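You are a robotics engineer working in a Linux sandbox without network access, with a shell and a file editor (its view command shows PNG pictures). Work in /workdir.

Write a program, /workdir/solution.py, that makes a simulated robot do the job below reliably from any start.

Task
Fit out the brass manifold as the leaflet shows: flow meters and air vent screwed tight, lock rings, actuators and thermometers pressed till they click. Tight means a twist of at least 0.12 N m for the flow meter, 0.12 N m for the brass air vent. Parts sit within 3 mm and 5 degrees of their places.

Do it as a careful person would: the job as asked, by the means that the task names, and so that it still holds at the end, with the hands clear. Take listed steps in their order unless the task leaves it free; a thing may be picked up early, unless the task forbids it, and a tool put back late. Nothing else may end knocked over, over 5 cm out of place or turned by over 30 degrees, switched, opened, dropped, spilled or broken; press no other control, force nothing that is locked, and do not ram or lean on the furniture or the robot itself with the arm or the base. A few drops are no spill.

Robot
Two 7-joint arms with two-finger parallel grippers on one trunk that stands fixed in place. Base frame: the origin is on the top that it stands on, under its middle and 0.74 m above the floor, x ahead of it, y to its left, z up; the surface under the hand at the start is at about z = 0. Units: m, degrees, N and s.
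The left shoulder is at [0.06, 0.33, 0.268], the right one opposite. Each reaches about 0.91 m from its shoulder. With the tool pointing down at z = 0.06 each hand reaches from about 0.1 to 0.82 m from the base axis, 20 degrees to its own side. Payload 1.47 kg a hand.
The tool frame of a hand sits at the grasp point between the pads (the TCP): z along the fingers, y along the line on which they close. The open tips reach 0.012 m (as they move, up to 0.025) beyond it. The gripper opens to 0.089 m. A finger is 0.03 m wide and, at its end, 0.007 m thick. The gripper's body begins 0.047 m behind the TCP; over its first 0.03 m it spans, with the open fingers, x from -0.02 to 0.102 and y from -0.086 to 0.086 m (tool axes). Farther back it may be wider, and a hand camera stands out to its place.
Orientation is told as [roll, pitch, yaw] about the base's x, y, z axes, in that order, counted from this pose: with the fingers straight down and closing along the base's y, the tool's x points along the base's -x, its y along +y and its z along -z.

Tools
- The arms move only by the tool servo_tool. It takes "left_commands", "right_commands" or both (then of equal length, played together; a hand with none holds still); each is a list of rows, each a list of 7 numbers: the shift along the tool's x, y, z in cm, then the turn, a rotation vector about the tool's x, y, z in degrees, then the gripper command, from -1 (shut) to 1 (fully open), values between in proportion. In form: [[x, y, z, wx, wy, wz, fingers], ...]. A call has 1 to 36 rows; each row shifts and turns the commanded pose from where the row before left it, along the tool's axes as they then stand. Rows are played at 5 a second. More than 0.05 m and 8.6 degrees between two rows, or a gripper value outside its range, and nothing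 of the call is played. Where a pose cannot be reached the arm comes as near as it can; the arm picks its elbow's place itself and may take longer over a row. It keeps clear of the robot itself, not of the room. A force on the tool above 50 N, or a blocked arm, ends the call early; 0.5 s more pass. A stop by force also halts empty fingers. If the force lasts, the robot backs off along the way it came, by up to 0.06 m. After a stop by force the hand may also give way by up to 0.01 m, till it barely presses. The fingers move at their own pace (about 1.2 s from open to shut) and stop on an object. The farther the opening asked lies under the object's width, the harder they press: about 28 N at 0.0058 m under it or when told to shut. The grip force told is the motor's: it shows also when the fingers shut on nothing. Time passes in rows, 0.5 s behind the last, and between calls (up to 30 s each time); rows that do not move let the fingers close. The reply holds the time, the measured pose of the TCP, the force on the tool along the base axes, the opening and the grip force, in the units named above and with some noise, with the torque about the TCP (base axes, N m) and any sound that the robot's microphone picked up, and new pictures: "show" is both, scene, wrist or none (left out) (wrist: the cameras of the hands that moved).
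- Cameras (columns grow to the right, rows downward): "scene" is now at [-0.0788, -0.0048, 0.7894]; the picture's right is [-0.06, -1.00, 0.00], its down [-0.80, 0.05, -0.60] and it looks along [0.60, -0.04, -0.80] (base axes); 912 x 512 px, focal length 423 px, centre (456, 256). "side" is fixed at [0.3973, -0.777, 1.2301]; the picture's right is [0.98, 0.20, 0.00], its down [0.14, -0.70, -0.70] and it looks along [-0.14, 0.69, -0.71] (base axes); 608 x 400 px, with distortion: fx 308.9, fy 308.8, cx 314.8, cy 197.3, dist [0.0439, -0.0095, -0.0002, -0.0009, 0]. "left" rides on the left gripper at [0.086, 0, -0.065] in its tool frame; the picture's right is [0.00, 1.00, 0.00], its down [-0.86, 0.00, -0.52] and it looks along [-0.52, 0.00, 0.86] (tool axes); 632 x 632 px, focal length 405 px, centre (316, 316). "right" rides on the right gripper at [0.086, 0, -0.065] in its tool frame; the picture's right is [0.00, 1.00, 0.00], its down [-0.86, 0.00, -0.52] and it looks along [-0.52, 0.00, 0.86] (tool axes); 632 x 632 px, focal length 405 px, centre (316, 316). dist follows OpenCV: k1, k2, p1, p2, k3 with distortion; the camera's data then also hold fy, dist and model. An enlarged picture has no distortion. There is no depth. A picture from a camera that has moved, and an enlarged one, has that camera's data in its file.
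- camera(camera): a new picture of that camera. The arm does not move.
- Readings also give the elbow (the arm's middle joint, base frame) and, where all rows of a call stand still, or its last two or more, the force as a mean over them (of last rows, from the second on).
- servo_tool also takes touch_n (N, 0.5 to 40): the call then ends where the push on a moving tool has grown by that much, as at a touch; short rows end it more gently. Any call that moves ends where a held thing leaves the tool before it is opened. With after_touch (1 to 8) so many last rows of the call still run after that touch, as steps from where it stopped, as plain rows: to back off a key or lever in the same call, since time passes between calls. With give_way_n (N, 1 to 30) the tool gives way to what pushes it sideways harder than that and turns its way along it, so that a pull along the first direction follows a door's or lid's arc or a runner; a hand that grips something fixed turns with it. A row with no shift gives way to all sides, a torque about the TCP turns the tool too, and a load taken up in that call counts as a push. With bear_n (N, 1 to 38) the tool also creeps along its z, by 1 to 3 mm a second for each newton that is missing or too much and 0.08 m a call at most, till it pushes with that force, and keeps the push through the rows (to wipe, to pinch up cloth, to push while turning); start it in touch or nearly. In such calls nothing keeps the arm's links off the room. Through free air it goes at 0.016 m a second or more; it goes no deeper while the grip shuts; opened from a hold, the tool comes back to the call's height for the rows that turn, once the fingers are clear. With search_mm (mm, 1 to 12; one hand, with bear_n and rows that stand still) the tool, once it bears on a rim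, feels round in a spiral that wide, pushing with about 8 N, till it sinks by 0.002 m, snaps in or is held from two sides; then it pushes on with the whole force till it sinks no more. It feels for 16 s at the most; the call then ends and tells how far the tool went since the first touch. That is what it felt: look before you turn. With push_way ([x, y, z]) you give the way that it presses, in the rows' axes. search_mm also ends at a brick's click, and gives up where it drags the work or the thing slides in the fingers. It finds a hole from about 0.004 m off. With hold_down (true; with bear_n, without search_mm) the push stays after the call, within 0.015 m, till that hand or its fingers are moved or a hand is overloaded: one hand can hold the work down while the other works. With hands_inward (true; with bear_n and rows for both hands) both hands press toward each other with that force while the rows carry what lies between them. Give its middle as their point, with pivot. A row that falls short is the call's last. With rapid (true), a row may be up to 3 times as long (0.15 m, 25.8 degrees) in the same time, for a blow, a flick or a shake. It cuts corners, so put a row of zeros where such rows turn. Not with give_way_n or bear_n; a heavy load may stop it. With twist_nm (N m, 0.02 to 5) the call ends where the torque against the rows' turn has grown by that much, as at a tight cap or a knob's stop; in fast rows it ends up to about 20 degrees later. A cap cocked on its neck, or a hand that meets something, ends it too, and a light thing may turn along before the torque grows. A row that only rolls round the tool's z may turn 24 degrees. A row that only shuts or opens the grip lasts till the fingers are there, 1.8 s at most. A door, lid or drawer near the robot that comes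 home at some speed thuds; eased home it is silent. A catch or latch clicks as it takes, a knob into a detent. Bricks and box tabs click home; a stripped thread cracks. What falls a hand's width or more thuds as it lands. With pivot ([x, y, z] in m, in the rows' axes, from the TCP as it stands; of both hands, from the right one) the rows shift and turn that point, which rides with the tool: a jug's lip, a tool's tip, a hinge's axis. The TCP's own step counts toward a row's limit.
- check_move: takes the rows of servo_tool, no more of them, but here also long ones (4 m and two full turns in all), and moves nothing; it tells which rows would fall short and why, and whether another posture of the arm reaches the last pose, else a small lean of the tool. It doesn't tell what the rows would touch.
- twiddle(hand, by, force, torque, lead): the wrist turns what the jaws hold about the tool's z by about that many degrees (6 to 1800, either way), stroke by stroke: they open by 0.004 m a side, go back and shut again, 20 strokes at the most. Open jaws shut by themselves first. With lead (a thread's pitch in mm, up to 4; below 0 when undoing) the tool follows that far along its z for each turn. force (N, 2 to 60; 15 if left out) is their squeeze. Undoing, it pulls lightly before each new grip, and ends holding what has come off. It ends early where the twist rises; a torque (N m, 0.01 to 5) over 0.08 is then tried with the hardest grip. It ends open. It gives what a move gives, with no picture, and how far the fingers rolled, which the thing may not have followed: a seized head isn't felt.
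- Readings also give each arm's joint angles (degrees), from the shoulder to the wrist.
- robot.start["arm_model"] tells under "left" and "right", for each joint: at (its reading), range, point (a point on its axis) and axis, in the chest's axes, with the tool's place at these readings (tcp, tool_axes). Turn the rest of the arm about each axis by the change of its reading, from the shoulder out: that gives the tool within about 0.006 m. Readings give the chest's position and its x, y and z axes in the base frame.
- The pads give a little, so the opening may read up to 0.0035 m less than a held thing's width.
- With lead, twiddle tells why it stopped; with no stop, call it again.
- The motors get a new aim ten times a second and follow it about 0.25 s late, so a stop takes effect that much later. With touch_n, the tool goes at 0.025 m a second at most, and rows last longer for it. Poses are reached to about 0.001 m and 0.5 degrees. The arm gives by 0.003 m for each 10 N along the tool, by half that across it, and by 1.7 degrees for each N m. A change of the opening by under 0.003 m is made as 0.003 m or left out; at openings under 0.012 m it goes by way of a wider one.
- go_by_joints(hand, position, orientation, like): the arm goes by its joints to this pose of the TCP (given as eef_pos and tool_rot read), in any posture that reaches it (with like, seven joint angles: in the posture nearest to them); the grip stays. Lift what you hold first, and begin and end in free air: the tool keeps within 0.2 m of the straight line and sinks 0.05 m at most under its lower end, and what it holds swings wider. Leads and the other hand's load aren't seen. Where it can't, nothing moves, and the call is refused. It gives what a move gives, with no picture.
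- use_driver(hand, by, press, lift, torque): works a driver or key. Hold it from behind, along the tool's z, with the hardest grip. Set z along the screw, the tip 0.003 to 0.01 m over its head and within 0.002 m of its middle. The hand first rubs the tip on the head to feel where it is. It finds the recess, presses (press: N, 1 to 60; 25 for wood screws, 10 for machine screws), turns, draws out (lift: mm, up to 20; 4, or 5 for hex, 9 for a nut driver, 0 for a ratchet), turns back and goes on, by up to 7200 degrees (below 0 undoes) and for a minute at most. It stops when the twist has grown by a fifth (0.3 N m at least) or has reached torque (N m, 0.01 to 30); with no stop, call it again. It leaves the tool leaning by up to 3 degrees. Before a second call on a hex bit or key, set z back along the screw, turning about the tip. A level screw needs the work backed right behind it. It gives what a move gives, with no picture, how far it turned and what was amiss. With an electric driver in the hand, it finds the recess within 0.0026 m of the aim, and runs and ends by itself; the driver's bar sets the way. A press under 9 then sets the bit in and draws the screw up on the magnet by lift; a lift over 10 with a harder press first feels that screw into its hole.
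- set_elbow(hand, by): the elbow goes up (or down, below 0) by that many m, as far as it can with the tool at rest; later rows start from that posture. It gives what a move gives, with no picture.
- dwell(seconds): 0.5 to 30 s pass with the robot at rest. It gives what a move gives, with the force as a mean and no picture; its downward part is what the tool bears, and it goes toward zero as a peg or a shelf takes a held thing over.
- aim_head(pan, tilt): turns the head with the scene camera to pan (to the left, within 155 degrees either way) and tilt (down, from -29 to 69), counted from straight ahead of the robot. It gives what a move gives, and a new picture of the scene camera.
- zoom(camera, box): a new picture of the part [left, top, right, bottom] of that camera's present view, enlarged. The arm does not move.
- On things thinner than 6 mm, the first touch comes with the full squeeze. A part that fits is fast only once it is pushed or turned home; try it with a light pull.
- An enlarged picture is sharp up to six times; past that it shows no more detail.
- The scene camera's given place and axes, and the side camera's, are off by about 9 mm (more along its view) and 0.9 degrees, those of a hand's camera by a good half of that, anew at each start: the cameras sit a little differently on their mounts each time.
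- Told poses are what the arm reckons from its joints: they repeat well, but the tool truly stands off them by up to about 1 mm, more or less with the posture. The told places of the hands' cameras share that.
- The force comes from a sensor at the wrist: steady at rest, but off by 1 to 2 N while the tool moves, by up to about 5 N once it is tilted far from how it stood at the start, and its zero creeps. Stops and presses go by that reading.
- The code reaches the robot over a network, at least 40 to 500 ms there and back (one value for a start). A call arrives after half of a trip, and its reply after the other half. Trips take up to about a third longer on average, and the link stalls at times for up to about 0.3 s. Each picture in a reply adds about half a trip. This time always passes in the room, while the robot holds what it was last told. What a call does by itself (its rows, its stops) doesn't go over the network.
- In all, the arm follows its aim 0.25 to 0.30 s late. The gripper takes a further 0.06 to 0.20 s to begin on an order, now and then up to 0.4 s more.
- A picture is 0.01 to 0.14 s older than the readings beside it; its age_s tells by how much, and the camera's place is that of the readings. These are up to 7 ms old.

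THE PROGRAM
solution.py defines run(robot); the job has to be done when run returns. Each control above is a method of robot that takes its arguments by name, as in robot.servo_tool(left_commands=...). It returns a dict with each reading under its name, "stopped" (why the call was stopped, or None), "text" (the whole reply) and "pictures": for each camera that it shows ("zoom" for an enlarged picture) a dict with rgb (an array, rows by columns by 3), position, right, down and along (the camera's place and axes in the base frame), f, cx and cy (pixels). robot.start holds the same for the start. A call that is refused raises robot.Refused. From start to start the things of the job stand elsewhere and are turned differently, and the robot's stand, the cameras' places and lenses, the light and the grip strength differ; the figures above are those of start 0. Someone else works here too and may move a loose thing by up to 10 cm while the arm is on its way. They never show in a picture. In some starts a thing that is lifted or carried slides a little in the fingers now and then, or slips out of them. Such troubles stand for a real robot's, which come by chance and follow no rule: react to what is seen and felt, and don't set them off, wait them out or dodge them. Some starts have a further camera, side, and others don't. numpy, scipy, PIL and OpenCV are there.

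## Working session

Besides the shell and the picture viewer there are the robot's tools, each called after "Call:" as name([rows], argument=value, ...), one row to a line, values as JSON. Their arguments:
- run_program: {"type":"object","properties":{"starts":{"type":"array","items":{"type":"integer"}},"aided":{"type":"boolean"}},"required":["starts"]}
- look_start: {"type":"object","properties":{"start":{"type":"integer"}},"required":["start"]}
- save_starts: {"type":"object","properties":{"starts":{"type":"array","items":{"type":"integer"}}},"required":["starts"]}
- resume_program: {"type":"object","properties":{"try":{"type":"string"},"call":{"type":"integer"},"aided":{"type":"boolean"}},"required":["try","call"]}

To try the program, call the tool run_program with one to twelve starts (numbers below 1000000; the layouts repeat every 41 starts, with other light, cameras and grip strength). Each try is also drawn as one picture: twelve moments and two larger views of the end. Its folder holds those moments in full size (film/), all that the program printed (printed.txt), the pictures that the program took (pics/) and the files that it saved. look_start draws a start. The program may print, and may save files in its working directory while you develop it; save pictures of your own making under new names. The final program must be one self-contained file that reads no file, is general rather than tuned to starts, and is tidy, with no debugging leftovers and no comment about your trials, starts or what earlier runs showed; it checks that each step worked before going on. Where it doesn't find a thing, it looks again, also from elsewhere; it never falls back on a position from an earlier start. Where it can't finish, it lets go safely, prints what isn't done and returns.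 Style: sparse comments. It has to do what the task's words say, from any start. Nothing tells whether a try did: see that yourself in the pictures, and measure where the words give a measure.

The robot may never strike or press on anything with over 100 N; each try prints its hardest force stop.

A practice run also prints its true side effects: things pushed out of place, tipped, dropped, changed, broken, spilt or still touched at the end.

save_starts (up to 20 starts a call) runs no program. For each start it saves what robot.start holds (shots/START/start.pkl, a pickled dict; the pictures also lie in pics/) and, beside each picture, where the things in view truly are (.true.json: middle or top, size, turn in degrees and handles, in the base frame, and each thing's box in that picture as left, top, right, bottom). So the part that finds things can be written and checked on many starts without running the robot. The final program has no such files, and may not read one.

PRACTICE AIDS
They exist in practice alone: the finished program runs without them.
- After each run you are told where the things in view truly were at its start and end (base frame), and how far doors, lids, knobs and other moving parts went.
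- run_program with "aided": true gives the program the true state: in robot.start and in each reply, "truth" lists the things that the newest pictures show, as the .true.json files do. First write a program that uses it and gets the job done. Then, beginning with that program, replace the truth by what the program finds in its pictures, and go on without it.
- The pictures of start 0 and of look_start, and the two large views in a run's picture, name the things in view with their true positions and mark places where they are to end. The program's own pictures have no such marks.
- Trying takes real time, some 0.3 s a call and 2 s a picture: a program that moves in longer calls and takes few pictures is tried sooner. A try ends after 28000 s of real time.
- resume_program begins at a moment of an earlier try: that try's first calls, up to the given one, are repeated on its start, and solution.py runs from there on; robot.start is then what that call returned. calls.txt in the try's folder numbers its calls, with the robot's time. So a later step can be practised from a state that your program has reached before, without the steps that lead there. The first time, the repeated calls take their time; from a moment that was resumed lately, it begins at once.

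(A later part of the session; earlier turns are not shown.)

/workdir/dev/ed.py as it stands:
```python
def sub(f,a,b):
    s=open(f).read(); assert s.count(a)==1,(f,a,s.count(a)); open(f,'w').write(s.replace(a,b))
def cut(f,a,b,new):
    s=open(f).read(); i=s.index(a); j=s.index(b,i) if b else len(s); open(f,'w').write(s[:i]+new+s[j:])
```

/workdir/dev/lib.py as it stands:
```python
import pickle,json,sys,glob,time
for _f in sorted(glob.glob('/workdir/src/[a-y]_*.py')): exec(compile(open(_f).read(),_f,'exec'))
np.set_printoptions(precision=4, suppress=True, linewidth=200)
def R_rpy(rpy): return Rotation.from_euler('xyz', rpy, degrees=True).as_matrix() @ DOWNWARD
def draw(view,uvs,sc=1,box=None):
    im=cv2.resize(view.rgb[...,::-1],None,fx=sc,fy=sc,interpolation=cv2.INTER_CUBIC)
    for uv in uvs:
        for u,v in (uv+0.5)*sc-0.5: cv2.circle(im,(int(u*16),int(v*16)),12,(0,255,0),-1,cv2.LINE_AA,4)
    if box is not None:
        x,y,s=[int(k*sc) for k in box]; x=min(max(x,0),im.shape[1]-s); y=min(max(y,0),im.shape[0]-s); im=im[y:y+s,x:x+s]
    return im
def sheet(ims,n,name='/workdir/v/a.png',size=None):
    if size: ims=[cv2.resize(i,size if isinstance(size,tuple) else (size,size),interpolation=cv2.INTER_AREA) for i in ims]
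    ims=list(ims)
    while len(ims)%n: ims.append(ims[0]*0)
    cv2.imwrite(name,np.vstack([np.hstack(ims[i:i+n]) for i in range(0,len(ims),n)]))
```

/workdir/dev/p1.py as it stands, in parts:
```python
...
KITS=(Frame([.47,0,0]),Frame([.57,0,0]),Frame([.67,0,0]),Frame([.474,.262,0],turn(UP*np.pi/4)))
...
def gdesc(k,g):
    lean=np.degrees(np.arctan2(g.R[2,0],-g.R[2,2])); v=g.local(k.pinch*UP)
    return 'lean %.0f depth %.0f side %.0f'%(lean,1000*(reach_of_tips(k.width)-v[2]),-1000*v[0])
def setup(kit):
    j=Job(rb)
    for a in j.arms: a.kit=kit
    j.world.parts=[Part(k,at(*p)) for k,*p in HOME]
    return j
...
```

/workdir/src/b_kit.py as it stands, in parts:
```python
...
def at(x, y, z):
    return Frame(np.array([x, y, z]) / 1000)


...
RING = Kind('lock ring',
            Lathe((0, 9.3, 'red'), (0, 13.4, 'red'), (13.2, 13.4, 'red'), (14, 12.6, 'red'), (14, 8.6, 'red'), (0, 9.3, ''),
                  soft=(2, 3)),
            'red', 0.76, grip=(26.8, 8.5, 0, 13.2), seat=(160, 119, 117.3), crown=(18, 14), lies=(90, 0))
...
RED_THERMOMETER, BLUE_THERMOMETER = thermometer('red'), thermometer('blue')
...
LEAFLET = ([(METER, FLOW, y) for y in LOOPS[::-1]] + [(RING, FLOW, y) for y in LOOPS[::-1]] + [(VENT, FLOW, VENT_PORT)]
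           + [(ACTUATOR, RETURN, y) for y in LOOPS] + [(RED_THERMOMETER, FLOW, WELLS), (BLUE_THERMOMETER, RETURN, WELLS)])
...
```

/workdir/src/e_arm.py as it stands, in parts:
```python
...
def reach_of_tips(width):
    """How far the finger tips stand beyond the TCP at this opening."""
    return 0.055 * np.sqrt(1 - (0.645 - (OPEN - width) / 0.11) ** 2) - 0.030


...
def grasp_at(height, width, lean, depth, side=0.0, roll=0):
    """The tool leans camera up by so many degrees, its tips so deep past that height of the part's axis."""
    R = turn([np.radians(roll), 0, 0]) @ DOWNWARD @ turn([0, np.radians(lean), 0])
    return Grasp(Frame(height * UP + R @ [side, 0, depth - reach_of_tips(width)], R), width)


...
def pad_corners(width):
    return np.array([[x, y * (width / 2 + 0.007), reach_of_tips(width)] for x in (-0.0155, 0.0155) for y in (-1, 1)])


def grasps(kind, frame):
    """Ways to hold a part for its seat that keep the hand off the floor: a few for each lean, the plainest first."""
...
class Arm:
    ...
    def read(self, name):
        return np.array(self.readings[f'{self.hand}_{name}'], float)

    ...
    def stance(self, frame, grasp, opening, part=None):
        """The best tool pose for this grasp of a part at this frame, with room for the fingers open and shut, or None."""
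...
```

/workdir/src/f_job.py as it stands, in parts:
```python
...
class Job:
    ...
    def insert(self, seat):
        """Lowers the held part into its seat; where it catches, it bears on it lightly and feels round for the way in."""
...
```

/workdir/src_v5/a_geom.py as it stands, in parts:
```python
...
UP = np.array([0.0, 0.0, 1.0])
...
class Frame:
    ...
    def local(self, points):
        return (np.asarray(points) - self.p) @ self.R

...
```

```bash
cd /workdir && cat dev/p1.py && cat dev/build.sh && cat dev/z_dev.py && cat src/d_world.py && diff -r src src_v5
```

```text
exec(open('/workdir/dev/lib.py').read())
class Rb: pass
rb=Rb(); rb.start=pickle.load(open('/workdir/shots/0/start.pkl','rb'))
HOME=[(METER,x,-230,15) for x in(-30,30,90)]+[(RING,x,-305,12) for x in(-50,15,80)]+[(VENT,-90,-230,15)]+[(ACTUATOR,x,225,12) for x in(-75,5,85)]+[(RED_THERMOMETER,70,315,20),(BLUE_THERMOMETER,-10,315,20)]
KITS=(Frame([.47,0,0]),Frame([.57,0,0]),Frame([.67,0,0]),Frame([.474,.262,0],turn(UP*np.pi/4)))
def sw(arm,t): return np.degrees(wrap(bearing(np.cross(t.R[:, 1], -UP)) - bearing(t.p - arm.shoulder)))
def gdesc(k,g):
    lean=np.degrees(np.arctan2(g.R[2,0],-g.R[2,2])); v=g.local(k.pinch*UP)
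    return 'lean %.0f depth %.0f side %.0f'%(lean,1000*(reach_of_tips(k.width)-v[2]),-1000*v[0])
def setup(kit):
    j=Job(rb)
    for a in j.arms: a.kit=kit
    j.world.parts=[Part(k,at(*p)) for k,*p in HOME]
    return j
if __name__=='__main__':
  for kit in KITS:
    j=setup(kit); print(kit.p)
    for part,(k,x,y) in zip(j.world.parts,LEAFLET):
        t=time.time(); seat=at(x,y,1000*k.rest); r=j.take_for(part,seat,j.takes(part,seat))
        if r:
            s=r[0].stance(seat,r[1],k.width+.006,part)
            if k.screwed: fin=[a.hand for a in j.arms if a.stance(seat,grasp_at(k.pinch,k.width,0,0.006),k.width+.012,part)]
            else: fin=next(((l,a.hand) for l in (0,12,24,34,45) for a in j.arms if a.stance(seat,grasp_at(k.crown[1]+.004,k.crown[0],l,0,0.014*(l>0)),k.crown[0]+.008,part)),None)
            print('  ',k.name,r[0].hand,gdesc(k,r[1]),round(r[2]-k.width,3),'swing %.0f %.0f'%(sw(r[0],r[3]),sw(r[0],s)),'%.1fs'%(time.time()-t),fin)
        else: print('  ',k.name,None,time.time()-t)
        part.frame=at(x,y,1000*k.home); part.state='fast'
#!/bin/sh
cd /workdir; cat src/[a-y]_*.py "$@" > solution.py; python3 -m py_compile solution.py && wc -l solution.py


# ================================================================ development logging
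import pickle, time, traceback
np.set_printoptions(precision=1, suppress=True, linewidth=220)
LOG = open('log.txt', 'w', buffering=1)
REC = []
NAMES = {'flow meter': 'flow meter', 'lock ring': 'red lock ring', 'air vent': 'brass air vent', 'actuator': 'white actuator',
         'red thermometer': 'red thermometer', 'blue thermometer': 'blue thermometer'}
_job = [None]
def log(*a): print('%6.1f' % _job[0].arms[0].readings['t'], *a, file=LOG)
def fr(f): return (f.p.copy(), f.R.copy())
def truth_near(arm, kind, p):
    T = [t for t in arm.readings.get('truth', []) if t['name'] == NAMES[kind.name]]
    return min(T, key=lambda t: np.linalg.norm(t['centre'] - p)) if T else None
_call = Arm.call
def call(self, control, **k):
    try:
        r = _call(self, control, **k)
    except Setback:
        log('     >> heard', self.readings.get('heard'), self.readings.get('stopped'))
        raise
    finally:
        R = self.readings
        rows = k.get(self.hand + '_commands')
        extra = ''
        if self.part and 'truth' in R:
            p = (self.told * self.hold)(self.part.kind.shape.middle); t = truth_near(self, self.part.kind, p)
            if t: extra = 'true-believed %s tilt %s' % ((t['centre'] - p) * 1000, t['tilt'])
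        log(' ', self.hand[0], control[:5], len(rows) if rows else '', {a: b for a, b in k.items() if a in ('touch_n', 'by', 'bear_n', 'twist_nm')} or '', 'p', self.tool.p * 1000,
            'F', self.force, 'M%.2f' % self.read('moment')[2], 'w%.1f' % (1000 * self.read('grip_width')), 'q', self.read('joint angles').round().astype(int), extra)
    if r['stopped'] or 'heard' in r or control == 'twiddle': log('     >>', (r['stopped'] or '')[:110], r.get('heard', ''), r.get('fingers rolled', ''))
    if 'search_mm' in k: log(r['text'][:400])
    return r
Arm.call = call
_look = Arm.look
def look(self):
    v = _look(self)
    who = [f.name for f in traceback.extract_stack()][-4:-1]
    REC.append(dict(hand=self.hand, t=self.readings['t'], who=who, told=fr(self.told), kit=fr(self.kit), eye=fr(self.eye), width=float(self.read('grip_width')),
                    held=self.part and (self.part.kind.name, fr(self.hold)), truth=self.readings.get('truth'), png=cv2.imencode('.jpg', v.rgb[..., ::-1], [cv2.IMWRITE_JPEG_QUALITY, 97, cv2.IMWRITE_JPEG_SAMPLING_FACTOR, cv2.IMWRITE_JPEG_SAMPLING_FACTOR_444])[1],
                    f=v.focal, parts=[(p.kind.name, p.state, fr(p.frame)) for p in self.world.parts], wood=self.world.wood))
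    log('VIEW', len(REC) - 1, who)
    return v
Arm.look = look
def gdesc(k, g):
    lean = np.degrees(np.arctan2(g.R[2, 0], -g.R[2, 2])); v = g.local(k.pinch * UP)
    return 'lean %.0f w%.0f%s' % (lean, 1000 * g.width, ' ends' * int(abs(g.R[2, 1]) > 0.7))
def desc(x):
    if isinstance(x, Kind): return x.name
    if isinstance(x, Frame): return '%s t%.0f' % (x.p * 1000, x.tilt)
    if isinstance(x, Arm): return x.hand
    if isinstance(x, Part): return '%s %s' % (x.kind.name, desc(x.frame))
    return ''
def truth_of(part):
    arm = _job[0].arms[0]; p = arm.kit(part.middle); t = truth_near(arm, part.kind, p)
    return t and 'true-believed %s true tilt %s' % ((t['centre'] - p) @ arm.kit.R * 1000, t['tilt'])
def wrapm(cls, name, after=None):
    f = getattr(cls, name)
    def g(self, *a, **k):
        t = time.process_time()
        if not after: log('==', name, *[desc(x) for x in a], *([gdesc(a[0].kind, a[2]), 'open %.0f' % (1000 * a[3])] if name == 'pick' else []))
        try: r = f(self, *a, **k)
        except Setback as e:
            if name == 'fit' or name == 'prepare': log('SETBACK', e)
            raise
        if after:
            text = after(self, a, r)
            if text is not None: log('==', name, '%.1fs' % (time.process_time() - t), text)
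        return r
    setattr(cls, name, g)
for n in ('prepare', 'fit', 'pick', 'insert', 'press', 'screw', 'approach', 'set_down'): wrapm(Job, n, (lambda s, a, r: a and desc(a[0]) or None) if n == 'set_down' else None)
wrapm(Arm, 'repose'); wrapm(Arm, 'feel_for_hole')
wrapm(Job, 'calibrate', lambda s, a, r: (a[0].hand, a[0].kit.p * 1000, np.degrees(turn_of(a[0].kit.R)).round(2).tolist()))
wrapm(Job, 'plan_relay', lambda s, a, r: r and desc(r[1]) or 'none')
wrapm(World, 'align', lambda s, a, r: r is not None and '%s %s' % (r[:3] * 1000, np.degrees(r[3:])))
SURE = {}; _last = [0]
_match = World.match
def match(self, kind, *a):
    r = _match(self, kind, *a); _last[0] = max(_last[0], r[1]); return r
World.match = match
def best():
    b, _last[0] = _last[0], 0
    return b
def followed(s, a, r):
    b = best()
    if r: SURE.setdefault(a[1].kind.name, []).append(b)
    if r is False or r and (b < 0.7 or a[1].frame.tilt > 5): return '%s %s sure %.2f %s' % (r, desc(a[1]), b, truth_of(a[1]))
wrapm(World, 'follow', followed)
wrapm(World, 'search', lambda s, a, r: '%s rises=%s sure %.2f %s %s' % (a[1].name, list(a[2]), r[1] + 0 * best(), r[0] and desc(r[0]), r[0] and truth_of(Part(a[1], r[0]))) if r[1] > 0.45 else None)
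wrapm(World, 'in_seat', lambda s, a, r: '%s sure %.2f %s %s' % (r, best(), desc(a[1]), truth_of(a[1])))
_ch = Job.check_hold
def ch(self, arm, view):
    h = arm.hold; _ch(self, arm, view)
    log('== hold foot', (arm.hold.p - h.p) * 1000, 'turn', np.degrees(turn_of(arm.hold.R @ h.R.T)))
Job.check_hold = ch
def run(robot):
    job = _job[0] = Job(robot)
    try: job.run()
    finally:
        log('SURE', {k: np.percentile(v, [0, 10, 50]).round(2).tolist() for k, v in SURE.items()})
        pickle.dump(REC, open('rec.pkl', 'wb')); print('t', job.arms[0].readings['t'], 'cpu %.0f' % time.process_time())
# ---------------------------------------------------------------- what is where

CLEAR, FOUND, STILL_THERE = 0.8, 0.6, 0.5
LEANING = (20, -20, 45, -45, 65)


class Setback(Exception):
    """A step didn't go as planned; the job looks again and tries anew."""


class DeadEnd(Setback):
    """A setback that more goes will hardly mend."""


class Part:
    def __init__(self, kind, frame):
        self.kind, self.frame = kind, frame
        self.state = 'loose'  # or held, lost, seated, fast

    @property
    def middle(self):
        return self.frame(self.kind.shape.middle)


class World:
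    def __init__(self):
        self.parts = []
        self.wood = np.array([4.9, 0.19, -0.32])

    def solids(self, without=None):
        placed = [part for part in self.parts if part.state not in ('held', 'lost') and part is not without]
        return FIXTURES + [(part.kind.shape, part.frame) for part in placed]

    def ceiling(self):
        return max(frame.p[2] + max(0, frame.axis[2] * shape.height)
                   for shape, frame in self.solids() if isinstance(shape, Lathe))

    def of(self, state, kind=None):
        return [part for part in self.parts if part.state == state and kind in (None, part.kind)]

    def balance(self, view):
        """Sorts the view's paints against the colour of the bare board."""
        points = np.c_[grid((0.13, 0.013), (0.37, 0.0185)), np.full(21 * 41, BOARD.hi[2])]
        points = points[PLATE.distance(points) > 0.005]
        points = points[view.shows(points, self.solids())]
        if len(points) > 20:
            self.wood = np.median(view.sample(view.tints(), view.pixels(points)), 0)
        view.sort_paints(self.wood)

    def manifold(self, view, place):
        members = SEATS + LABELS + [(part.kind.shape, part.frame) for part in self.of('fast')]
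        return Sighting(view, Group(members), lambda x: (place(x), Frame()), self.solids())

    def align(self, view, wide=False):
        """The shift of the camera at which the manifold fits the picture, or None."""
        sighting = self.manifold(view, lambda x: view.camera.nudged(x, 0.1 * UP))
        if wide:
            x = sighting.scan(STILL, offsets(18, 18, rz=4, step=2, turn_step=1), 3)[0]
            x = sighting.scan(x, offsets(4, 4, 8, rz=1, step=1, turn_step=0.5), 2)[0]
            x = refine([sighting], x, spread(20, (1, 1, 5)), (5, 4, 3, 2, 2))
        else:
            x = sighting.scan(STILL, offsets(2.5, 2.5, step=0.5), 1)[0]
            x = refine([sighting], x, spread((2, 2, 0.7), 0.02))
        return x if sighting.score(x)[0] > 0.4 and len(sighting.points) > 60 else None

    def guesses(self, view):
        """Frames of the kit that would explain a pair of red and blue patches as the bars' labels."""
        _, redness, blueness = cv2.split(view.tints())
        spots = []
        for mask in ((redness > 0.55) & (blueness > -0.55), blueness - redness > 0.2):
            _, _, stats, centres = cv2.connectedComponentsWithStats(mask.astype('u1'))
            points = view.on_level(centres[1:], LABELS[0][1].p[2])
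            area = stats[1:, 4] * (view.camera.local(points)[:, 2] / view.focal) ** 2
            spots.append(points[(area > 1.5e-4) & (area < 7e-4)])
        pairs = [(abs(np.linalg.norm(blue - red) - 0.11), red, blue) for red, blue in itertools.product(*spots)]
        for miss, red, blue in sorted(pairs, key=lambda pair: pair[0])[:8]:
            if miss < 0.012:
                R = turn(UP * bearing(blue - red))
                yield Frame((red + blue) / 2 - R @ (LABELS[0][1].p + LABELS[1][1].p) / 2, R)

    def sighting(self, view, kind, frame, without=None):
        pivot = frame(kind.shape.middle)
        return Sighting(view, kind.shape, lambda x: (view.camera, frame.nudged(x, pivot)), self.solids(without))

    def match(self, kind, sighting, x, sigma):
        """Refines a scanned part; gives its frame and how sure that is, 1 for a good match."""
        x = refine([sighting], x, sigma)
        edges, paints = sighting.score(x)
        return sighting.place(x)[1], edges * paints * min(1, 2 * sighting.share) / kind.clarity

    def match_loose(self, view, kind, frame, part=None):
        """The same for a part near this frame: standing upright or, if that fits badly, lying or leaning anyhow."""
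        ray, best = frame(kind.shape.middle) - view.camera.p, (frame, 0)
        for drop in sorted((z - frame.p[2] for z in footings(kind, frame.p)), key=abs):
            if frame.tilt < 8 and abs(drop) < 0.016 and best[1] < CLEAR:
                sighting = self.sighting(view, kind, Frame(frame.p + ray * drop / ray[2]), part)
                fit = self.match(kind, sighting, sighting.scan(STILL, offsets(6, 6), 2)[0], spread((10, 10, 0.3), 0.3))
                best = fit if fit[1] > best[1] else best
        if best[1] < CLEAR:
            sighting = self.sighting(view, kind, frame, part)
            x = sighting.scan(STILL, offsets(4, 4, 0, 10, 10, 10, step=2, turn_step=5), 2)[0]
            frame = grounded(kind, self.match(kind, sighting, x, spread((10, 10, 3), (10, 10, 15)))[0], ray)
            fit = self.match(kind, self.sighting(view, kind, frame, part), STILL, spread((3, 3, 0.5), (2, 2, 5)))
            best = fit if fit[1] > best[1] + 0.15 else best
        return best

    def follow(self, view, part):
        """Measures a known part anew. True if it is there, False if not, None if it can't be seen."""
        sighting = self.sighting(view, part.kind, part.frame, part)
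        if not sighting.trace(STILL) or sighting.share < 0.5:
            return None
        frame, sure = self.match_loose(view, part.kind, part.frame, part)
        if sure > STILL_THERE:
            part.frame = frame
        return bool(sure > STILL_THERE)

    def in_seat(self, view, part, seat, enough=STILL_THERE):
        """Measures the part anew if it shows in the seat, however deep or cocked, and tells whether it does."""
        kind, fits = part.kind, []
        for z in np.linspace(kind.home, min(kind.entry, kind.rest + 0.006), 4):
            sighting = self.sighting(view, kind, Frame(np.r_[seat.p[:2], z]), part)
            x = sighting.scan(STILL, offsets(1, 1, 3, step=0.5), 2)[0]
            fits.append(self.match(kind, sighting, x, spread((0.3, 0.3, 5), (0.7, 0.7, 0.1))))
        if max(sure for _, sure in fits) < FOUND:
            for lean in offsets(rx=15, ry=15, turn_step=7.5):
                sighting = self.sighting(view, kind, seat.nudged(lean), part)
                x = sighting.scan(STILL, offsets(2, 2, 4, 3, 3, turn_step=3), 2)[0]
                fits.append(self.match(kind, sighting, x, spread((1, 1, 5), (4, 4, 0.1))))
        frame, sure = max(fits, key=lambda fit: fit[1])
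        if sure < enough or np.linalg.norm((frame.p - seat.p)[:2]) > 0.005 or frame.p[2] < kind.home - 0.003:
            return False
        part.frame = frame
        return True

    def leads(self, view, kind):
        """Places with the kind's paint that nothing known accounts for."""
        mask = (view.paints[..., kind.paint] > 0.5).astype('u1')
        for shape, frame in [(s, view.camera * f) for s, f in view.hand] + self.solids():
            if shape not in GROUND + RACKS:
                points = view.camera.local(frame(shape.hull if isinstance(shape, Lathe) else shape.shell(0.02)))
                points = points[points[:, 2] > 0.02]
                if len(points) > 3:
                    cv2.fillConvexPoly(mask, cv2.convexHull(view.lens(points).astype('i4')), 0)
        v, u = np.nonzero(cv2.erode(mask, np.ones((2, 2))))
        points = view.on_level(np.c_[u, v], BOARD.hi[2] + 0.5 * kind.shape.height)
        points = points[BOARD.distance(points * [1, 1, 0]) < 0.05]
        cells, index = np.unique(np.rint(points[:, :2] / 0.025), axis=0, return_inverse=True)
        area = np.bincount(index.ravel(), (view.camera.local(points)[:, 2] / view.focal) ** 2, len(cells))
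        return [np.r_[cell * 0.025, 0] for cell in cells[area > 3e-5]]

    def postures(self, view, kind, rises):
        """Frames to search round for a part of the kind with its axis at one of these rises."""
        spots = self.leads(view, kind)
        frames = [frame for spot in spots for rise in rises if rise < 90 for frame in resting(kind, spot, rise)]
        if 90 in rises:
            frames += [Frame(spot + z * UP) for spot in spots for z in footings(kind, spot) if z < 0.05] + perches(kind)
        if rises is LEANING:
            tops = [top.p for shape, top in SEATS if shape is not WELL]
            frames += [frame.shifted(UP * (top[2] - PLATE.hi[2] - 0.003)) for top in tops for frame in resting(kind, top, 0)]
        return frames

    def vacant(self, kind, frame):
        solids = [solid for solid in self.solids() if solid not in FLOORS]
        twins = [other for shape, other in solids if shape is kind.shape and np.linalg.norm(other.p - frame.p) < 0.01]
        return not twins and np.mean(gap(frame(kind.shape.hull), solids) < -0.003) < 0.15

    def search(self, view, kind, rises):
        """The frame at which a part of the kind that isn't yet known shows best, and how sure that is, the less if fallen."""
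        sightings = [self.sighting(view, kind, frame) for frame in self.postures(view, kind, rises)]
        tries = [(*sighting.scan(STILL, offsets(20, 20, step=2.5), 3), sighting) for sighting in sightings]
        tries.sort(key=lambda attempt: -attempt[1])
        frames = [sighting.place(x)[1] for x, score, sighting in tries if score and sighting.share > 0.5]
        frames = itertools.islice((frame for frame in frames if self.vacant(kind, frame)), 10)
        fits = [self.match_loose(view, kind, frame) for frame in frames]
        doubt = 0.25 if rises is LEANING else 0.15
        fits = [(frame, sure - doubt * (frame.tilt > 3)) for frame, sure in fits if self.vacant(kind, frame)]
        return max(fits, key=lambda fit: fit[1], default=(None, 0))

    def way_out(self, part):
        """The least sideways shift after which the part can be lifted straight up from under the bars."""
        path = part.frame(part.kind.shape.hull[::3]) + np.arange(0.01, 0.09, 0.01)[:, None, None] * UP
        solids = [solid for solid in self.solids(part) if solid not in FLOORS and part.frame.p[2] < 0.07]
        shifts = sorted(offsets(24, 24, step=6)[:, :3], key=np.linalg.norm)
        return next((shift for shift in shifts if gap(path + shift, solids).min() > -0.001), shifts[0])

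    def clear_spots(self, part):
        """A few places on the board, apart from each other, with the most room round them."""
        spots = np.c_[grid((0.09, 0.01), (0.32, 0.01)), np.full(19 * 65, BOARD.hi[2] + 0.004)]
        room = gap(spots, [solid for solid in self.solids(part) if solid[0] not in (TABLE, BOARD)], 0.07)
        room = np.minimum(room, (BOARD.hi - np.abs(spots))[:, :2].min(1))
        while room.max() > 0.02:
            spot = spots[room.argmax()]
            room[np.linalg.norm(spots - spot, axis=1) < 0.07] = 0
            yield spot

    def missing(self, kind):
        return sum(step[0] is kind for step in LEAFLET) > sum(part.kind is kind and part.state != 'lost' for part in self.parts)

    def update(self, view, kinds=(), passes=1):
        """Follows the loose parts, then looks for those that are lost or, of the given kinds, not yet seen."""
        for part in self.of('loose'):
            if self.follow(view, part) is False:
                part.state = 'lost'
        for kind in KINDS:
            while self.missing(kind) and (kind in kinds or self.of('lost', kind)):
                frame, sure = None, 0
                for rises in ({90}, set(kind.lies) - {90}, LEANING)[:passes]:
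                    if sure < FOUND + 0.1:
                        frame, sure = max((frame, sure), self.search(view, kind, rises), key=lambda fit: fit[1])
                if sure < FOUND:
                    break
                lost = sorted(self.of('lost', kind), key=lambda part: np.linalg.norm(part.frame.p - frame.p))
                if lost:
                    lost[0].frame, lost[0].state = frame, 'loose'
                else:
                    self.parts.append(Part(kind, frame))
diff -r src/b_kit.py src_v5/b_kit.py
90c90
<     return flats + [at(x, y, 1000 * z) for other, x, y in LEAFLET if other is kind for z in (kind.rest, kind.entry)]
---
>     return flats + [at(x, y, 1000 * kind.rest) for other, x, y in LEAFLET if other is kind]
diff -r src/e_arm.py src_v5/e_arm.py
175,178d174
<     def grasp(self):
<         return Grasp(self.hold.inverse(), self.span)
< 
<     @property
371,372c367,368
<         """The best tool pose for this grasp of a part at this frame, with room for the fingers open and shut, or None."""
<         points, shut = hand_points(round(opening, 3)), hand_points(round(grasp.width, 3))
---
>         """The best tool pose for this grasp of a part at this frame, or None."""
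>         points = hand_points(round(opening, 3))
383c379
<             swept = np.vstack([tool(points), tool(shut), tool(points[::3]) + 0.015 * UP, tool(points[1::3]) + 0.04 * UP])
---
>             swept = np.vstack([tool(points), tool(points[::3]) + 0.015 * UP, tool(points[1::3]) + 0.04 * UP])
diff -r src/f_job.py src_v5/f_job.py
121,127d120
<     def check_seat(self, arm, part, seat):
<         """Measures the part in its seat, from where the hand is or else from other sides."""
<         views = itertools.chain([arm.look_at_manifold()], (self.view_of(seat.p, *side) for side in SIDES))
<         if not any(view and self.world.in_seat(view, part, seat) for view in views):
<             part.state = 'lost'
<             raise Setback(f'the {part.kind.name} is not in its seat')
< 
132c125,128
<         self.check_seat(arm, part, seat)
---
>         views = itertools.chain([arm.look_at_manifold()], (self.view_of(seat.p, *side) for side in SIDES))
>         if not any(view and self.world.in_seat(view, part, seat) for view in views):
>             part.state = 'lost'
>             raise Setback(f'the {kind.name} is not in its seat')
178,183d173
<     def hover(self, arm, tool, opening):
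<         self.use(arm).rise()
<         arm.grip(opening)
<         if arm.miss(arm.above(tool)) > 0.005:
<             arm.travel(arm.above(tool))
< 
193c183,184
<         self.hover(arm, tool, opening)
---
>         self.use(arm).grip(opening)
>         arm.travel(arm.above(tool))
206,207c197
<         centring = -arm.tool.local(tool.p) * [0, 1, 0]
<         arm.hold, arm.span, arm.taken_at = hold.shifted(centring), grasp.width, arm.tool
---
>         arm.hold, arm.span, arm.taken_at = hold.shifted([0, -hold(grasp.p)[1], 0]), grasp.width, arm.tool
216c206
<         tool = arm.stance(goal, arm.grasp, arm.span + 0.006)
---
>         tool = arm.stance(goal, arm.hold.inverse(), arm.span + 0.006)
237c227
<         rest = rest or next((rest for rest in self.rests(arm.part) if arm.stance(rest, arm.grasp, width)), None)
---
>         rest = rest or next((rest for rest in self.rests(arm.part) if arm.stance(rest, arm.hold.inverse(), width)), None)
286,289c276,280
<                 self.hover(arm, tool, opening)
<                 self.check_seat(arm, part, seat)
<                 self.hover(arm, tool, opening)
<                 tool = tool.shifted(UP * (part.frame.p[2] - seat.p[2]))
---
>                 self.use(arm).rise()
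>                 arm.grip(opening)
>                 arm.travel(arm.above(tool))
>                 if self.world.in_seat(arm.look_at_manifold(), part, seat):
>                     tool = tool.shifted(UP * (part.frame.p[2] - seat.p[2]))
```

```bash
cd /workdir && cat > dev/p6.py <<'E'
exec(open('/workdir/dev/p1.py').read().split("if __name__")[0])
k=BLUE_THERMOMETER; frame=at(-10,315,20)
band, reach, corners = np.outer(np.arange(*k.band, 0.0005), UP), reach_of_tips(k.width), pad_corners(k.width)
for lean in np.arange(0,6)*11.25:
    print('lean',lean)
    for depth in (6,3,0,-3):
        row=[]
        for side in range(-12,13,3):
            g=grasp_at(k.pinch,k.width,lean,depth/1000,side/1000)
            x,_,z=g.local(band).T
            contact=0.5*np.sum((np.abs(x)<0.014)&(z<reach-0.0015)&(z>-0.01))
            low=g(corners)[:,2].min()*1000+20-38
            row.append('%4.1f/%5.1f'%(contact,low))
        print('  depth',depth,' '.join(row))
print([gdesc(k,g) for g in grasps(k,frame)])
E
OMP_NUM_THREADS=1 python3 dev/p6.py; OMP_NUM_THREADS=1 python3 dev/p1.py
```

```text
lean 0.0
  depth 6  9.5/  2.0  9.5/  2.0  9.5/  2.0  9.5/  2.0  9.5/  2.0  9.5/  2.0  9.5/  2.0  9.5/  2.0  9.5/  2.0
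  depth 3  7.0/  5.0  7.0/  5.0  7.0/  5.0  7.0/  5.0  7.0/  5.0  7.0/  5.0  7.0/  5.0  7.0/  5.0  7.0/  5.0
  depth 0  4.0/  8.0  4.0/  8.0  4.0/  8.0  4.0/  8.0  4.0/  8.0  4.0/  8.0  4.0/  8.0  4.0/  8.0  4.0/  8.0
  depth -3  1.0/ 11.0  1.0/ 11.0  1.0/ 11.0  1.0/ 11.0  1.0/ 11.0  1.0/ 11.0  1.0/ 11.0  1.0/ 11.0  1.0/ 11.0
lean 11.25
  depth 6 10.0/ -3.2 10.0/ -2.7 10.0/ -2.1 10.0/ -1.5 10.0/ -0.9 10.0/ -0.3 10.0/  0.3 10.0/  0.8 10.0/  1.4
  depth 3  7.0/ -0.3  7.0/  0.3  7.0/  0.9  7.0/  1.4  7.0/  2.0  7.0/  2.6  7.0/  3.2  7.0/  3.8  7.0/  4.4
  depth 0  3.5/  2.6  3.5/  3.2  3.5/  3.8  3.5/  4.4  3.5/  5.0  3.5/  5.6  3.5/  6.1  3.5/  6.7  3.5/  7.3
  depth -3  0.5/  5.6  0.5/  6.2  0.5/  6.7  0.5/  7.3  0.5/  7.9  0.5/  8.5  0.5/  9.1  0.5/  9.7  0.5/ 10.3
lean 22.5
  depth 6 10.0/ -8.1 10.0/ -6.9 10.0/ -5.8 10.0/ -4.6 10.0/ -3.5 10.0/ -2.3 10.0/ -1.2 10.0/ -0.0 10.0/  1.1
  depth 3  7.0/ -5.3  7.0/ -4.1  7.0/ -3.0  7.0/ -1.9  7.0/ -0.7  7.0/  0.4  7.0/  1.6  7.0/  2.7  7.0/  3.9
  depth 0  3.5/ -2.5  3.5/ -1.4  3.5/ -0.2  3.5/  0.9  3.5/  2.1  3.5/  3.2  3.5/  4.4  3.5/  5.5  3.5/  6.7
  depth -3  0.5/  0.2  0.5/  1.4  0.5/  2.5  0.5/  3.7  0.5/  4.8  0.5/  6.0  0.5/  7.1  0.5/  8.3  0.5/  9.4
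lean 33.75
  depth 6  9.0/-12.3 10.5/-10.6 10.5/ -8.9 10.5/ -7.3 10.5/ -5.6 10.5/ -3.9 10.5/ -2.3 10.5/ -0.6  9.0/  1.1
  depth 3  5.5/ -9.8  7.0/ -8.1  7.0/ -6.4  7.0/ -4.8  7.0/ -3.1  7.0/ -1.4  7.0/  0.2  7.0/  1.9  7.0/  3.6
  depth 0  2.0/ -7.3  3.5/ -5.6  3.5/ -3.9  3.5/ -2.3  3.5/ -0.6  3.5/  1.1  3.5/  2.7  3.5/  4.4  3.5/  6.1
  depth -3  0.0/ -4.8  0.0/ -3.1  0.0/ -1.5  0.0/  0.2  0.0/  1.9  0.0/  3.5  0.0/  5.2  0.0/  6.9  0.0/  8.5
lean 45.0
  depth 6  9.0/-15.7 11.5/-13.6 11.5/-11.4 11.5/ -9.3 11.5/ -7.2 11.5/ -5.1 11.5/ -3.0 11.5/ -0.8  8.0/  1.3
  depth 3  5.0/-13.6  7.5/-11.4  7.5/ -9.3  7.5/ -7.2  7.5/ -5.1  7.5/ -3.0  7.5/ -0.8  7.5/  1.3  7.5/  3.4
  depth 0  0.5/-11.4  3.0/ -9.3  3.0/ -7.2  3.0/ -5.1  3.0/ -3.0  3.0/ -0.8  3.0/  1.3  3.0/  3.4  3.0/  5.5
  depth -3  0.0/ -9.3  0.0/ -7.2  0.0/ -5.1  0.0/ -3.0  0.0/ -0.8  0.0/  1.3  0.0/  3.4  0.0/  5.5  0.0/  7.6
lean 56.25
  depth 6  8.5/-18.2 11.5/-15.7 11.5/-13.2 11.5/-10.7 11.5/ -8.2 11.5/ -5.7 11.5/ -3.2 11.5/ -0.7  7.5/  1.8
  depth 3  5.0/-16.5  8.0/-14.0  8.0/-11.5  8.0/ -9.0  8.0/ -6.6  8.0/ -4.1  8.0/ -1.6  8.0/  0.9  7.5/  3.4
  depth 0  0.0/-14.9  2.5/-12.4  2.5/ -9.9  2.5/ -7.4  2.5/ -4.9  2.5/ -2.4  2.5/  0.1  2.5/  2.6  2.5/  5.1
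  depth -3  0.0/-13.2  0.0/-10.7  0.0/ -8.2  0.0/ -5.7  0.0/ -3.2  0.0/ -0.7  0.0/  1.8  0.0/  4.3  0.0/  6.8
['lean 0 depth 6 side -0', 'lean 0 depth 6 side -3', 'lean 0 depth 6 side 3', 'lean 11 depth 6 side 0', 'lean 11 depth 6 side -3', 'lean 11 depth 6 side 3', 'lean 23 depth 6 side -0', 'lean -11 depth 6 side -0', 'lean 23 depth 6 side -3', 'lean 23 depth 6 side 3', 'lean -11 depth 6 side -3', 'lean -11 depth 6 side 3', 'lean 34 depth 6 side -0', 'lean -23 depth 6 side 0', 'lean 34 depth 6 side -3', 'lean 34 depth 6 side 3', 'lean -23 depth 6 side -3', 'lean -23 depth 6 side 3', 'lean 45 depth 6 side 0', 'lean -34 depth 6 side 0', 'lean 45 depth 6 side -3', 'lean 45 depth 6 side 3', 'lean -34 depth 6 side -3', 'lean -34 depth 6 side 3', 'lean 56 depth 6 side -0', 'lean -45 depth 6 side -0', 'lean 56 depth 6 side -3', 'lean 56 depth 6 side 3', 'lean -45 depth 6 side -3', 'lean -45 depth 6 side 3', 'lean 68 depth 6 side 0', 'lean -56 depth 6 side 0', 'lean 68 depth 6 side -3', 'lean 68 depth 6 side 3', 'lean -56 depth 6 side -3', 'lean -56 depth 6 side 3', 'lean 79 depth 6 side 0', 'lean -68 depth 6 side -0', 'lean 79 depth 6 side -3', 'lean 79 depth 6 side 3', 'lean -68 depth 6 side -3', 'lean -68 depth 6 side 3', 'lean 90 depth 6 side -0', 'lean -79 depth 6 side -0', 'lean 90 depth 6 side -3', 'lean 90 depth 6 side 3', 'lean -79 depth 6 side -3', 'lean -79 depth 6 side 3', 'lean -90 depth 6 side 0', 'lean -90 depth 6 side -3', 'lean -90 depth 6 side 3']
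[0.47 0.   0.  ]
   flow meter right lean 0 depth 6 side -0 0.014 swing 15 3 0.5s ['left', 'right']
   flow meter right lean 0 depth 6 side -0 0.014 swing 7 -3 0.6s ['left', 'right']
   flow meter right lean 0 depth 6 side -0 0.014 swing -1 2 0.5s ['left', 'right']
   lock ring right lean 0 depth 6 side -0 0.014 swing -4 3 3.6s None
   lock ring right lean 0 depth 6 side -0 0.014 swing -3 -3 3.7s None
   lock ring right lean 0 depth 6 side -0 0.014 swing -3 2 3.3s None
   air vent right lean 0 depth 6 side -0 0.014 swing 3 -1 0.4s ['left', 'right']
   actuator left lean 0 depth 6 side -0 0.014 swing -3 -1 0.4s (0, 'left')
   actuator left lean 0 depth 6 side -0 0.014 swing 4 -35 0.5s (0, 'left')
   actuator left lean 0 depth 6 side -0 0.014 swing 2 -39 0.5s (0, 'left')
   red thermometer left lean 0 depth 6 side -0 0.014 swing 2 1 0.5s (0, 'left')
   blue thermometer left lean 0 depth 6 side -0 0.014 swing 2 4 0.5s (0, 'left')
[0.57 0.   0.  ]
   flow meter right lean 0 depth 6 side -0 0.014 swing 18 0 0.5s ['left', 'right']
   flow meter right lean 0 depth 6 side -0 0.014 swing 10 4 0.6s ['left', 'right']
   flow meter right lean 0 depth 6 side -0 0.014 swing 1 8 0.6s ['left', 'right']
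   lock ring right lean 0 depth 6 side -0 0.014 swing -3 0 3.4s None
   lock ring right lean 0 depth 6 side -0 0.014 swing -3 4 3.4s None
   lock ring right lean 0 depth 6 side -0 0.014 swing -2 8 3.3s None
   air vent right lean 0 depth 6 side -0 0.014 swing -3 -4 0.5s ['left', 'right']
   actuator left lean 0 depth 6 side -0 0.014 swing 4 4 0.4s (0, 'right')
   actuator left lean 0 depth 6 side -0 0.014 swing 2 -40 0.5s (0, 'left')
   actuator left lean 0 depth 6 side -0 0.014 swing 0 -44 0.5s (0, 'left')
   red thermometer left lean 0 depth 6 side -0 0.014 swing 1 4 0.5s (0, 'left')
   blue thermometer None 13.686926364898682
[0.67 0.   0.  ]
   flow meter right lean 0 depth 6 side -0 0.014 swing 20 -4 0.5s ['left', 'right']
   flow meter right lean 0 depth 6 side -0 0.014 swing 11 9 0.6s ['left', 'right']
   flow meter right lean 11 depth 6 side 0 0.014 swing 2 3 0.8s ['left', 'right']
   lock ring right lean 0 depth 6 side -0 0.014 swing -3 -4 2.7s None
   lock ring right lean 0 depth 6 side -0 0.014 swing -2 9 2.8s None
   lock ring right lean 0 depth 6 side -3 0.014 swing -2 3 4.2s None
   air vent right lean 11 depth 6 side 0 0.014 swing -1 1 0.7s ['left']
   actuator left lean 23 depth 6 side -0 0.014 swing 21 -10 1.0s (24, 'left')
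   actuator left lean 23 depth 6 side -0 0.014 swing -0 -44 1.0s (24, 'left')
   actuator left lean 11 depth 6 side 0 0.014 swing -1 -47 0.7s (24, 'left')
   red thermometer None 8.840329885482788
   blue thermometer None 11.969770908355713
[0.474 0.262 0.   ]
   flow meter left lean 0 depth 6 side -0 0.014 swing 9 -3 0.6s ['left', 'right']
   flow meter left lean 0 depth 6 side -0 0.014 swing 4 1 0.7s ['left', 'right']
   flow meter left lean 0 depth 6 side -0 0.014 swing -0 4 0.7s ['left', 'right']
   lock ring left lean 0 depth 6 side -0 0.014 swing 3 -3 3.5s None
   lock ring left lean 11 depth 3 side -0 0.014 swing -2 1 3.6s None
   lock ring left lean 11 depth 3 side -0 0.014 swing 3 4 3.2s None
   air vent left lean 0 depth 6 side -0 0.014 swing 5 -0 0.4s ['left']
   actuator left lean 11 depth 6 side 0 0.014 swing -117 3 3.6s (0, 'left')
   actuator left lean 0 depth 6 side -0 0.014 swing 5 -21 0.5s (0, 'left')
   actuator left lean 0 depth 6 side -0 0.014 swing -1 -26 0.5s (0, 'left')
   red thermometer left lean 0 depth 6 side -0 0.014 swing 5 -3 0.7s (0, 'left')
   blue thermometer left lean 0 depth 6 side -0 0.014 swing 6 -3 0.6s (0, 'left')
```

```bash
cd /workdir && python3 - <<'E'
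import sys; sys.path.insert(0,'dev')
from ed import *
sub('src/e_arm.py',"""    return np.array([[x, y * (width / 2 + 0.007), reach_of_tips(width)] for x in (-0.0155, 0.0155) for y in (-1, 1)])
""","""    corners = itertools.product((-0.0155, 0.0155), (width / 2, width / 2 + 0.007), (-1, 1))
    return np.array([[x, side * y, reach_of_tips(width)] for x, y, side in corners])
""")
E
OMP_NUM_THREADS=1 python3 dev/p6.py | tail -1; OMP_NUM_THREADS=1 python3 dev/p1.py
```

```text
['lean 0 depth 6 side -0', 'lean 0 depth 6 side -3', 'lean 0 depth 6 side 3', 'lean 11 depth 3 side 0', 'lean 11 depth 3 side 3', 'lean -11 depth 3 side -0', 'lean 11 depth 6 side -9', 'lean -11 depth 3 side -3', 'lean -11 depth 6 side 9', 'lean 23 depth 6 side -12', 'lean 23 depth 3 side 9', 'lean 23 depth 3 side -12', 'lean -23 depth 6 side 12', 'lean 34 depth 3 side 9', 'lean -23 depth 3 side -9', 'lean 34 depth 3 side 12', 'lean -23 depth 3 side -12', 'lean -34 depth 3 side -9', 'lean 45 depth 3 side 12', 'lean -34 depth 3 side -12', 'lean 56 depth 6 side 12', 'lean 56 depth 3 side 12', 'lean -45 depth 3 side -12', 'lean 68 depth 6 side 12', 'lean -56 depth 6 side -12', 'lean 68 depth 3 side 12', 'lean -56 depth 3 side -12', 'lean 79 depth 6 side 12', 'lean -68 depth 6 side -12', 'lean 79 depth 3 side 12', 'lean -68 depth 3 side -12', 'lean 90 depth 6 side 12', 'lean -79 depth 6 side -12', 'lean 90 depth 3 side 12', 'lean -79 depth 3 side -12', 'lean -90 depth 6 side -12', 'lean -90 depth 3 side -12']
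[0.47 0.   0.  ]
   flow meter right lean 0 depth 6 side -0 0.014 swing 15 3 0.6s ['left', 'right']
   flow meter right lean 0 depth 6 side -0 0.014 swing 7 -3 0.6s ['left', 'right']
   flow meter right lean 0 depth 6 side -0 0.014 swing -1 2 0.6s ['left', 'right']
   lock ring right lean 0 depth 6 side -0 0.014 swing -4 3 3.7s None
   lock ring right lean 0 depth 6 side -0 0.014 swing -3 -3 3.8s None
   lock ring right lean 0 depth 6 side -0 0.014 swing -3 2 3.9s None
   air vent right lean 0 depth 6 side -0 0.014 swing 3 -1 0.5s ['left', 'right']
   actuator left lean 0 depth 6 side -0 0.014 swing -3 -1 0.4s (0, 'left')
   actuator left lean 0 depth 6 side -0 0.014 swing 4 -35 0.5s (0, 'left')
   actuator left lean 0 depth 6 side -0 0.014 swing 2 -39 0.5s (0, 'left')
   red thermometer left lean 0 depth 6 side -0 0.014 swing 2 1 0.7s (0, 'left')
   blue thermometer left lean 0 depth 6 side -0 0.014 swing 2 4 0.7s (0, 'left')
[0.57 0.   0.  ]
   flow meter right lean 0 depth 6 side -0 0.014 swing 18 0 0.5s ['left', 'right']
   flow meter right lean 0 depth 6 side -0 0.014 swing 10 4 0.5s ['left', 'right']
   flow meter right lean 0 depth 6 side -0 0.014 swing 1 8 0.5s ['left', 'right']
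   lock ring right lean 0 depth 6 side -0 0.014 swing -3 0 3.0s None
   lock ring right lean 0 depth 6 side -0 0.014 swing -3 4 3.2s None
   lock ring right lean 0 depth 6 side -0 0.014 swing -2 8 3.0s None
   air vent right lean 0 depth 6 side -0 0.014 swing -3 -4 0.4s ['left', 'right']
   actuator left lean 0 depth 6 side -0 0.014 swing 4 4 0.4s (0, 'right')
   actuator left lean 0 depth 6 side -0 0.014 swing 2 -40 0.4s (0, 'left')
   actuator left lean 0 depth 6 side -0 0.014 swing 0 -44 0.4s (0, 'left')
   red thermometer left lean 0 depth 6 side -0 0.014 swing 1 4 0.6s (0, 'left')
   blue thermometer left lean 11 depth 3 side 0 0.014 swing -28 -2 1.3s (0, 'right')
[0.67 0.   0.  ]
   flow meter right lean 0 depth 6 side -0 0.014 swing 20 -4 0.5s ['left', 'right']
   flow meter right lean 0 depth 6 side -0 0.014 swing 11 9 0.6s ['left', 'right']
   flow meter right lean 11 depth 6 side 0 0.014 swing 2 3 0.7s ['left', 'right']
   lock ring right lean 0 depth 6 side -0 0.014 swing -3 -4 2.6s None
   lock ring right lean 0 depth 6 side -0 0.014 swing -2 9 2.8s None
   lock ring right lean 0 depth 6 side -3 0.014 swing -2 3 3.6s None
   air vent right lean 11 depth 6 side 0 0.014 swing -1 1 0.6s ['left']
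   actuator left lean 23 depth 6 side -0 0.014 swing 21 -10 0.9s (24, 'left')
   actuator left lean 23 depth 6 side -0 0.014 swing -0 -44 0.9s (24, 'left')
   actuator left lean 11 depth 6 side 0 0.014 swing -1 -47 0.7s (24, 'left')
   red thermometer left lean 11 depth 3 side 0 0.014 swing 1 -1 1.3s (0, 'right')
   blue thermometer left lean 34 depth 3 side 9 0.014 swing -29 4 3.7s (12, 'right')
[0.474 0.262 0.   ]
   flow meter left lean 0 depth 6 side -0 0.014 swing 9 -3 0.5s ['left', 'right']
   flow meter left lean 0 depth 6 side -0 0.014 swing 4 1 0.5s ['left', 'right']
   flow meter left lean 0 depth 6 side -0 0.014 swing -0 4 0.5s ['left', 'right']
   lock ring left lean 0 depth 6 side -0 0.014 swing 3 -3 2.8s None
   lock ring left lean 11 depth 3 side -0 0.014 swing -2 1 3.1s None
   lock ring left lean 11 depth 3 side -0 0.014 swing 3 4 2.8s None
   air vent left lean 0 depth 6 side -0 0.014 swing 5 -0 0.4s ['left']
   actuator left lean 11 depth 6 side 0 0.014 swing -117 3 3.3s (0, 'left')
   actuator left lean 0 depth 6 side -0 0.014 swing 5 -21 0.4s (0, 'left')
   actuator left lean 0 depth 6 side -0 0.014 swing -1 -26 0.4s (0, 'left')
   red thermometer left lean 0 depth 6 side -0 0.014 swing 5 -3 0.6s (0, 'left')
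   blue thermometer left lean 0 depth 6 side -0 0.014 swing 6 -3 0.6s (0, 'left')
```

```bash
cd /workdir && cat dev/lib.py | head -20; cat > dev/p7.py <<'E'
exec(open('/workdir/dev/p1.py').read().split("if __name__")[0])
for kit in KITS:
    j=setup(kit); print(kit.p)
    for part,(k,x,y) in zip(j.world.parts,LEAFLET):
        seat=at(x,y,1000*k.rest)
        if k is RING:
            part.frame=seat; part.state='seated'
            out=[]
            for l in (0,12,24,34,45):
                g=grasp_at(k.crown[1]+.004,k.crown[0],l,0,0.014*(l>0))
                out.append([a.hand[0] for a in j.arms if a.stance(seat,g,k.crown[0]+.008,part)])
                g.width+=0.008
                out.append([a.hand[0].upper() for a in j.arms if a.stance(seat,g,k.crown[0]+.008,part)])
            print('  ',out)
        part.frame=at(x,y,1000*k.home); part.state='fast'
E
OMP_NUM_THREADS=1 python3 dev/p7.py; grep -h "approach lock" runs/*/*/log.txt 2>/dev/null | wc -l; ls runs | tail -5; ls runs/$(ls runs | tail -1) | head
```

```text
import pickle,json,sys,glob,time
for _f in sorted(glob.glob('/workdir/src/[a-y]_*.py')): exec(compile(open(_f).read(),_f,'exec'))
np.set_printoptions(precision=4, suppress=True, linewidth=200)
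def R_rpy(rpy): return Rotation.from_euler('xyz', rpy, degrees=True).as_matrix() @ DOWNWARD
def draw(view,uvs,sc=1,box=None):
    im=cv2.resize(view.rgb[...,::-1],None,fx=sc,fy=sc,interpolation=cv2.INTER_CUBIC)
    for uv in uvs:
        for u,v in (uv+0.5)*sc-0.5: cv2.circle(im,(int(u*16),int(v*16)),12,(0,255,0),-1,cv2.LINE_AA,4)
    if box is not None:
        x,y,s=[int(k*sc) for k in box]; x=min(max(x,0),im.shape[1]-s); y=min(max(y,0),im.shape[0]-s); im=im[y:y+s,x:x+s]
    return im
def sheet(ims,n,name='/workdir/v/a.png',size=None):
    if size: ims=[cv2.resize(i,size if isinstance(size,tuple) else (size,size),interpolation=cv2.INTER_AREA) for i in ims]
    ims=list(ims)
    while len(ims)%n: ims.append(ims[0]*0)
    cv2.imwrite(name,np.vstack([np.hstack(ims[i:i+n]) for i in range(0,len(ims),n)]))
[0.47 0.   0.  ]
   [[], ['L', 'R'], [], ['L', 'R'], [], ['L', 'R'], [], ['L', 'R'], [], ['L', 'R']]
   [[], ['L', 'R'], [], ['L', 'R'], [], ['L', 'R'], [], ['L', 'R'], [], ['L', 'R']]
   [[], ['L', 'R'], [], ['L', 'R'], [], ['L', 'R'], [], ['L', 'R'], [], ['L', 'R']]
[0.57 0.   0.  ]
   [[], ['L', 'R'], [], ['L', 'R'], [], ['L', 'R'], [], ['L', 'R'], [], ['L', 'R']]
   [[], ['L', 'R'], [], ['L', 'R'], [], ['L', 'R'], [], ['L', 'R'], [], ['L', 'R']]
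   [[], ['L', 'R'], [], ['L', 'R'], [], ['L', 'R'], [], ['L', 'R'], [], ['L', 'R']]
[0.67 0.   0.  ]
   [[], ['L', 'R'], [], ['L', 'R'], [], ['L', 'R'], [], ['L', 'R'], [], ['L', 'R']]
   [[], ['L', 'R'], [], ['L', 'R'], [], ['L', 'R'], [], ['L', 'R'], [], ['L', 'R']]
   [[], ['L', 'R'], [], ['L', 'R'], [], ['L', 'R'], [], ['L', 'R'], [], ['L', 'R']]
[0.474 0.262 0.   ]
   [[], ['L', 'R'], [], ['L', 'R'], [], ['L', 'R'], [], ['L', 'R'], [], ['L', 'R']]
   [[], ['L', 'R'], [], ['L', 'R'], [], ['L', 'R'], [], ['L', 'R'], [], ['L', 'R']]
   [[], ['L', 'R'], [], ['L', 'R'], [], ['L', 'R'], [], ['L', 'R'], [], ['L', 'R']]
0
015_start76
016_start58
016_start63
016_start65
016_start99
calls.txt
film
film.png
log.txt
pics
printed.txt
rec.pkl
solution.py
```

```bash
cd /workdir && grep -c "== approach lock" runs/*/log.txt | grep -v ":0"; echo; for k in "actuator" "red therm" "blue therm" "flow meter" "air vent"; do echo "$k: $(grep -c "== approach $k" runs/*/log.txt | grep -v ':0' | tr '\n' ' ' | sed 's#runs/##g; s#/log.txt##g')"; done
```

```text
runs/011_start1/log.txt:3
runs/011_start24/log.txt:3
runs/011_start3/log.txt:1
runs/011_start31/log.txt:6
runs/011_start35/log.txt:1
runs/011_start4/log.txt:11
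runs/011_start5/log.txt:2
runs/011_start6/log.txt:5
runs/011_start7/log.txt:2
runs/011_start8/log.txt:4
runs/011_start9/log.txt:1
runs/012_start0/log.txt:1
runs/012_start22/log.txt:1
runs/012_start32/log.txt:1
runs/013_start11/log.txt:1
runs/013_start14/log.txt:1
runs/013_start36/log.txt:1
runs/014_start12/log.txt:2
runs/014_start16/log.txt:3
runs/014_start18/log.txt:1
runs/014_start19/log.txt:2
runs/014_start20/log.txt:3
runs/014_start21/log.txt:2
runs/014_start23/log.txt:2
runs/014_start25/log.txt:2
runs/014_start28/log.txt:2
runs/016_start63/log.txt:3
runs/016_start99/log.txt:1

actuator: 012_start0:1 013_start11:6 013_start14:5 016_start58:1 016_start65:1 016_start99:1 
red therm: 
blue therm: 016_start63:1 
flow meter: 011_start0:1 011_start1:1 011_start24:1 011_start31:2 011_start8:1 012_start10:1 013_start11:1 013_start14:2 013_start36:7 014_start18:1 014_start27:1 016_start58:1 016_start63:1 016_start65:1 016_start99:1 
air vent: 011_start1:1 011_start24:1 011_start5:1 011_start7:1 011_start8:1 012_start10:1 012_start22:1 013_start11:1 013_start14:6 014_start12:1 014_start16:1 014_start20:1 014_start27:1 016_start58:1 016_start63:1 016_start65:1 016_start99:1 
```

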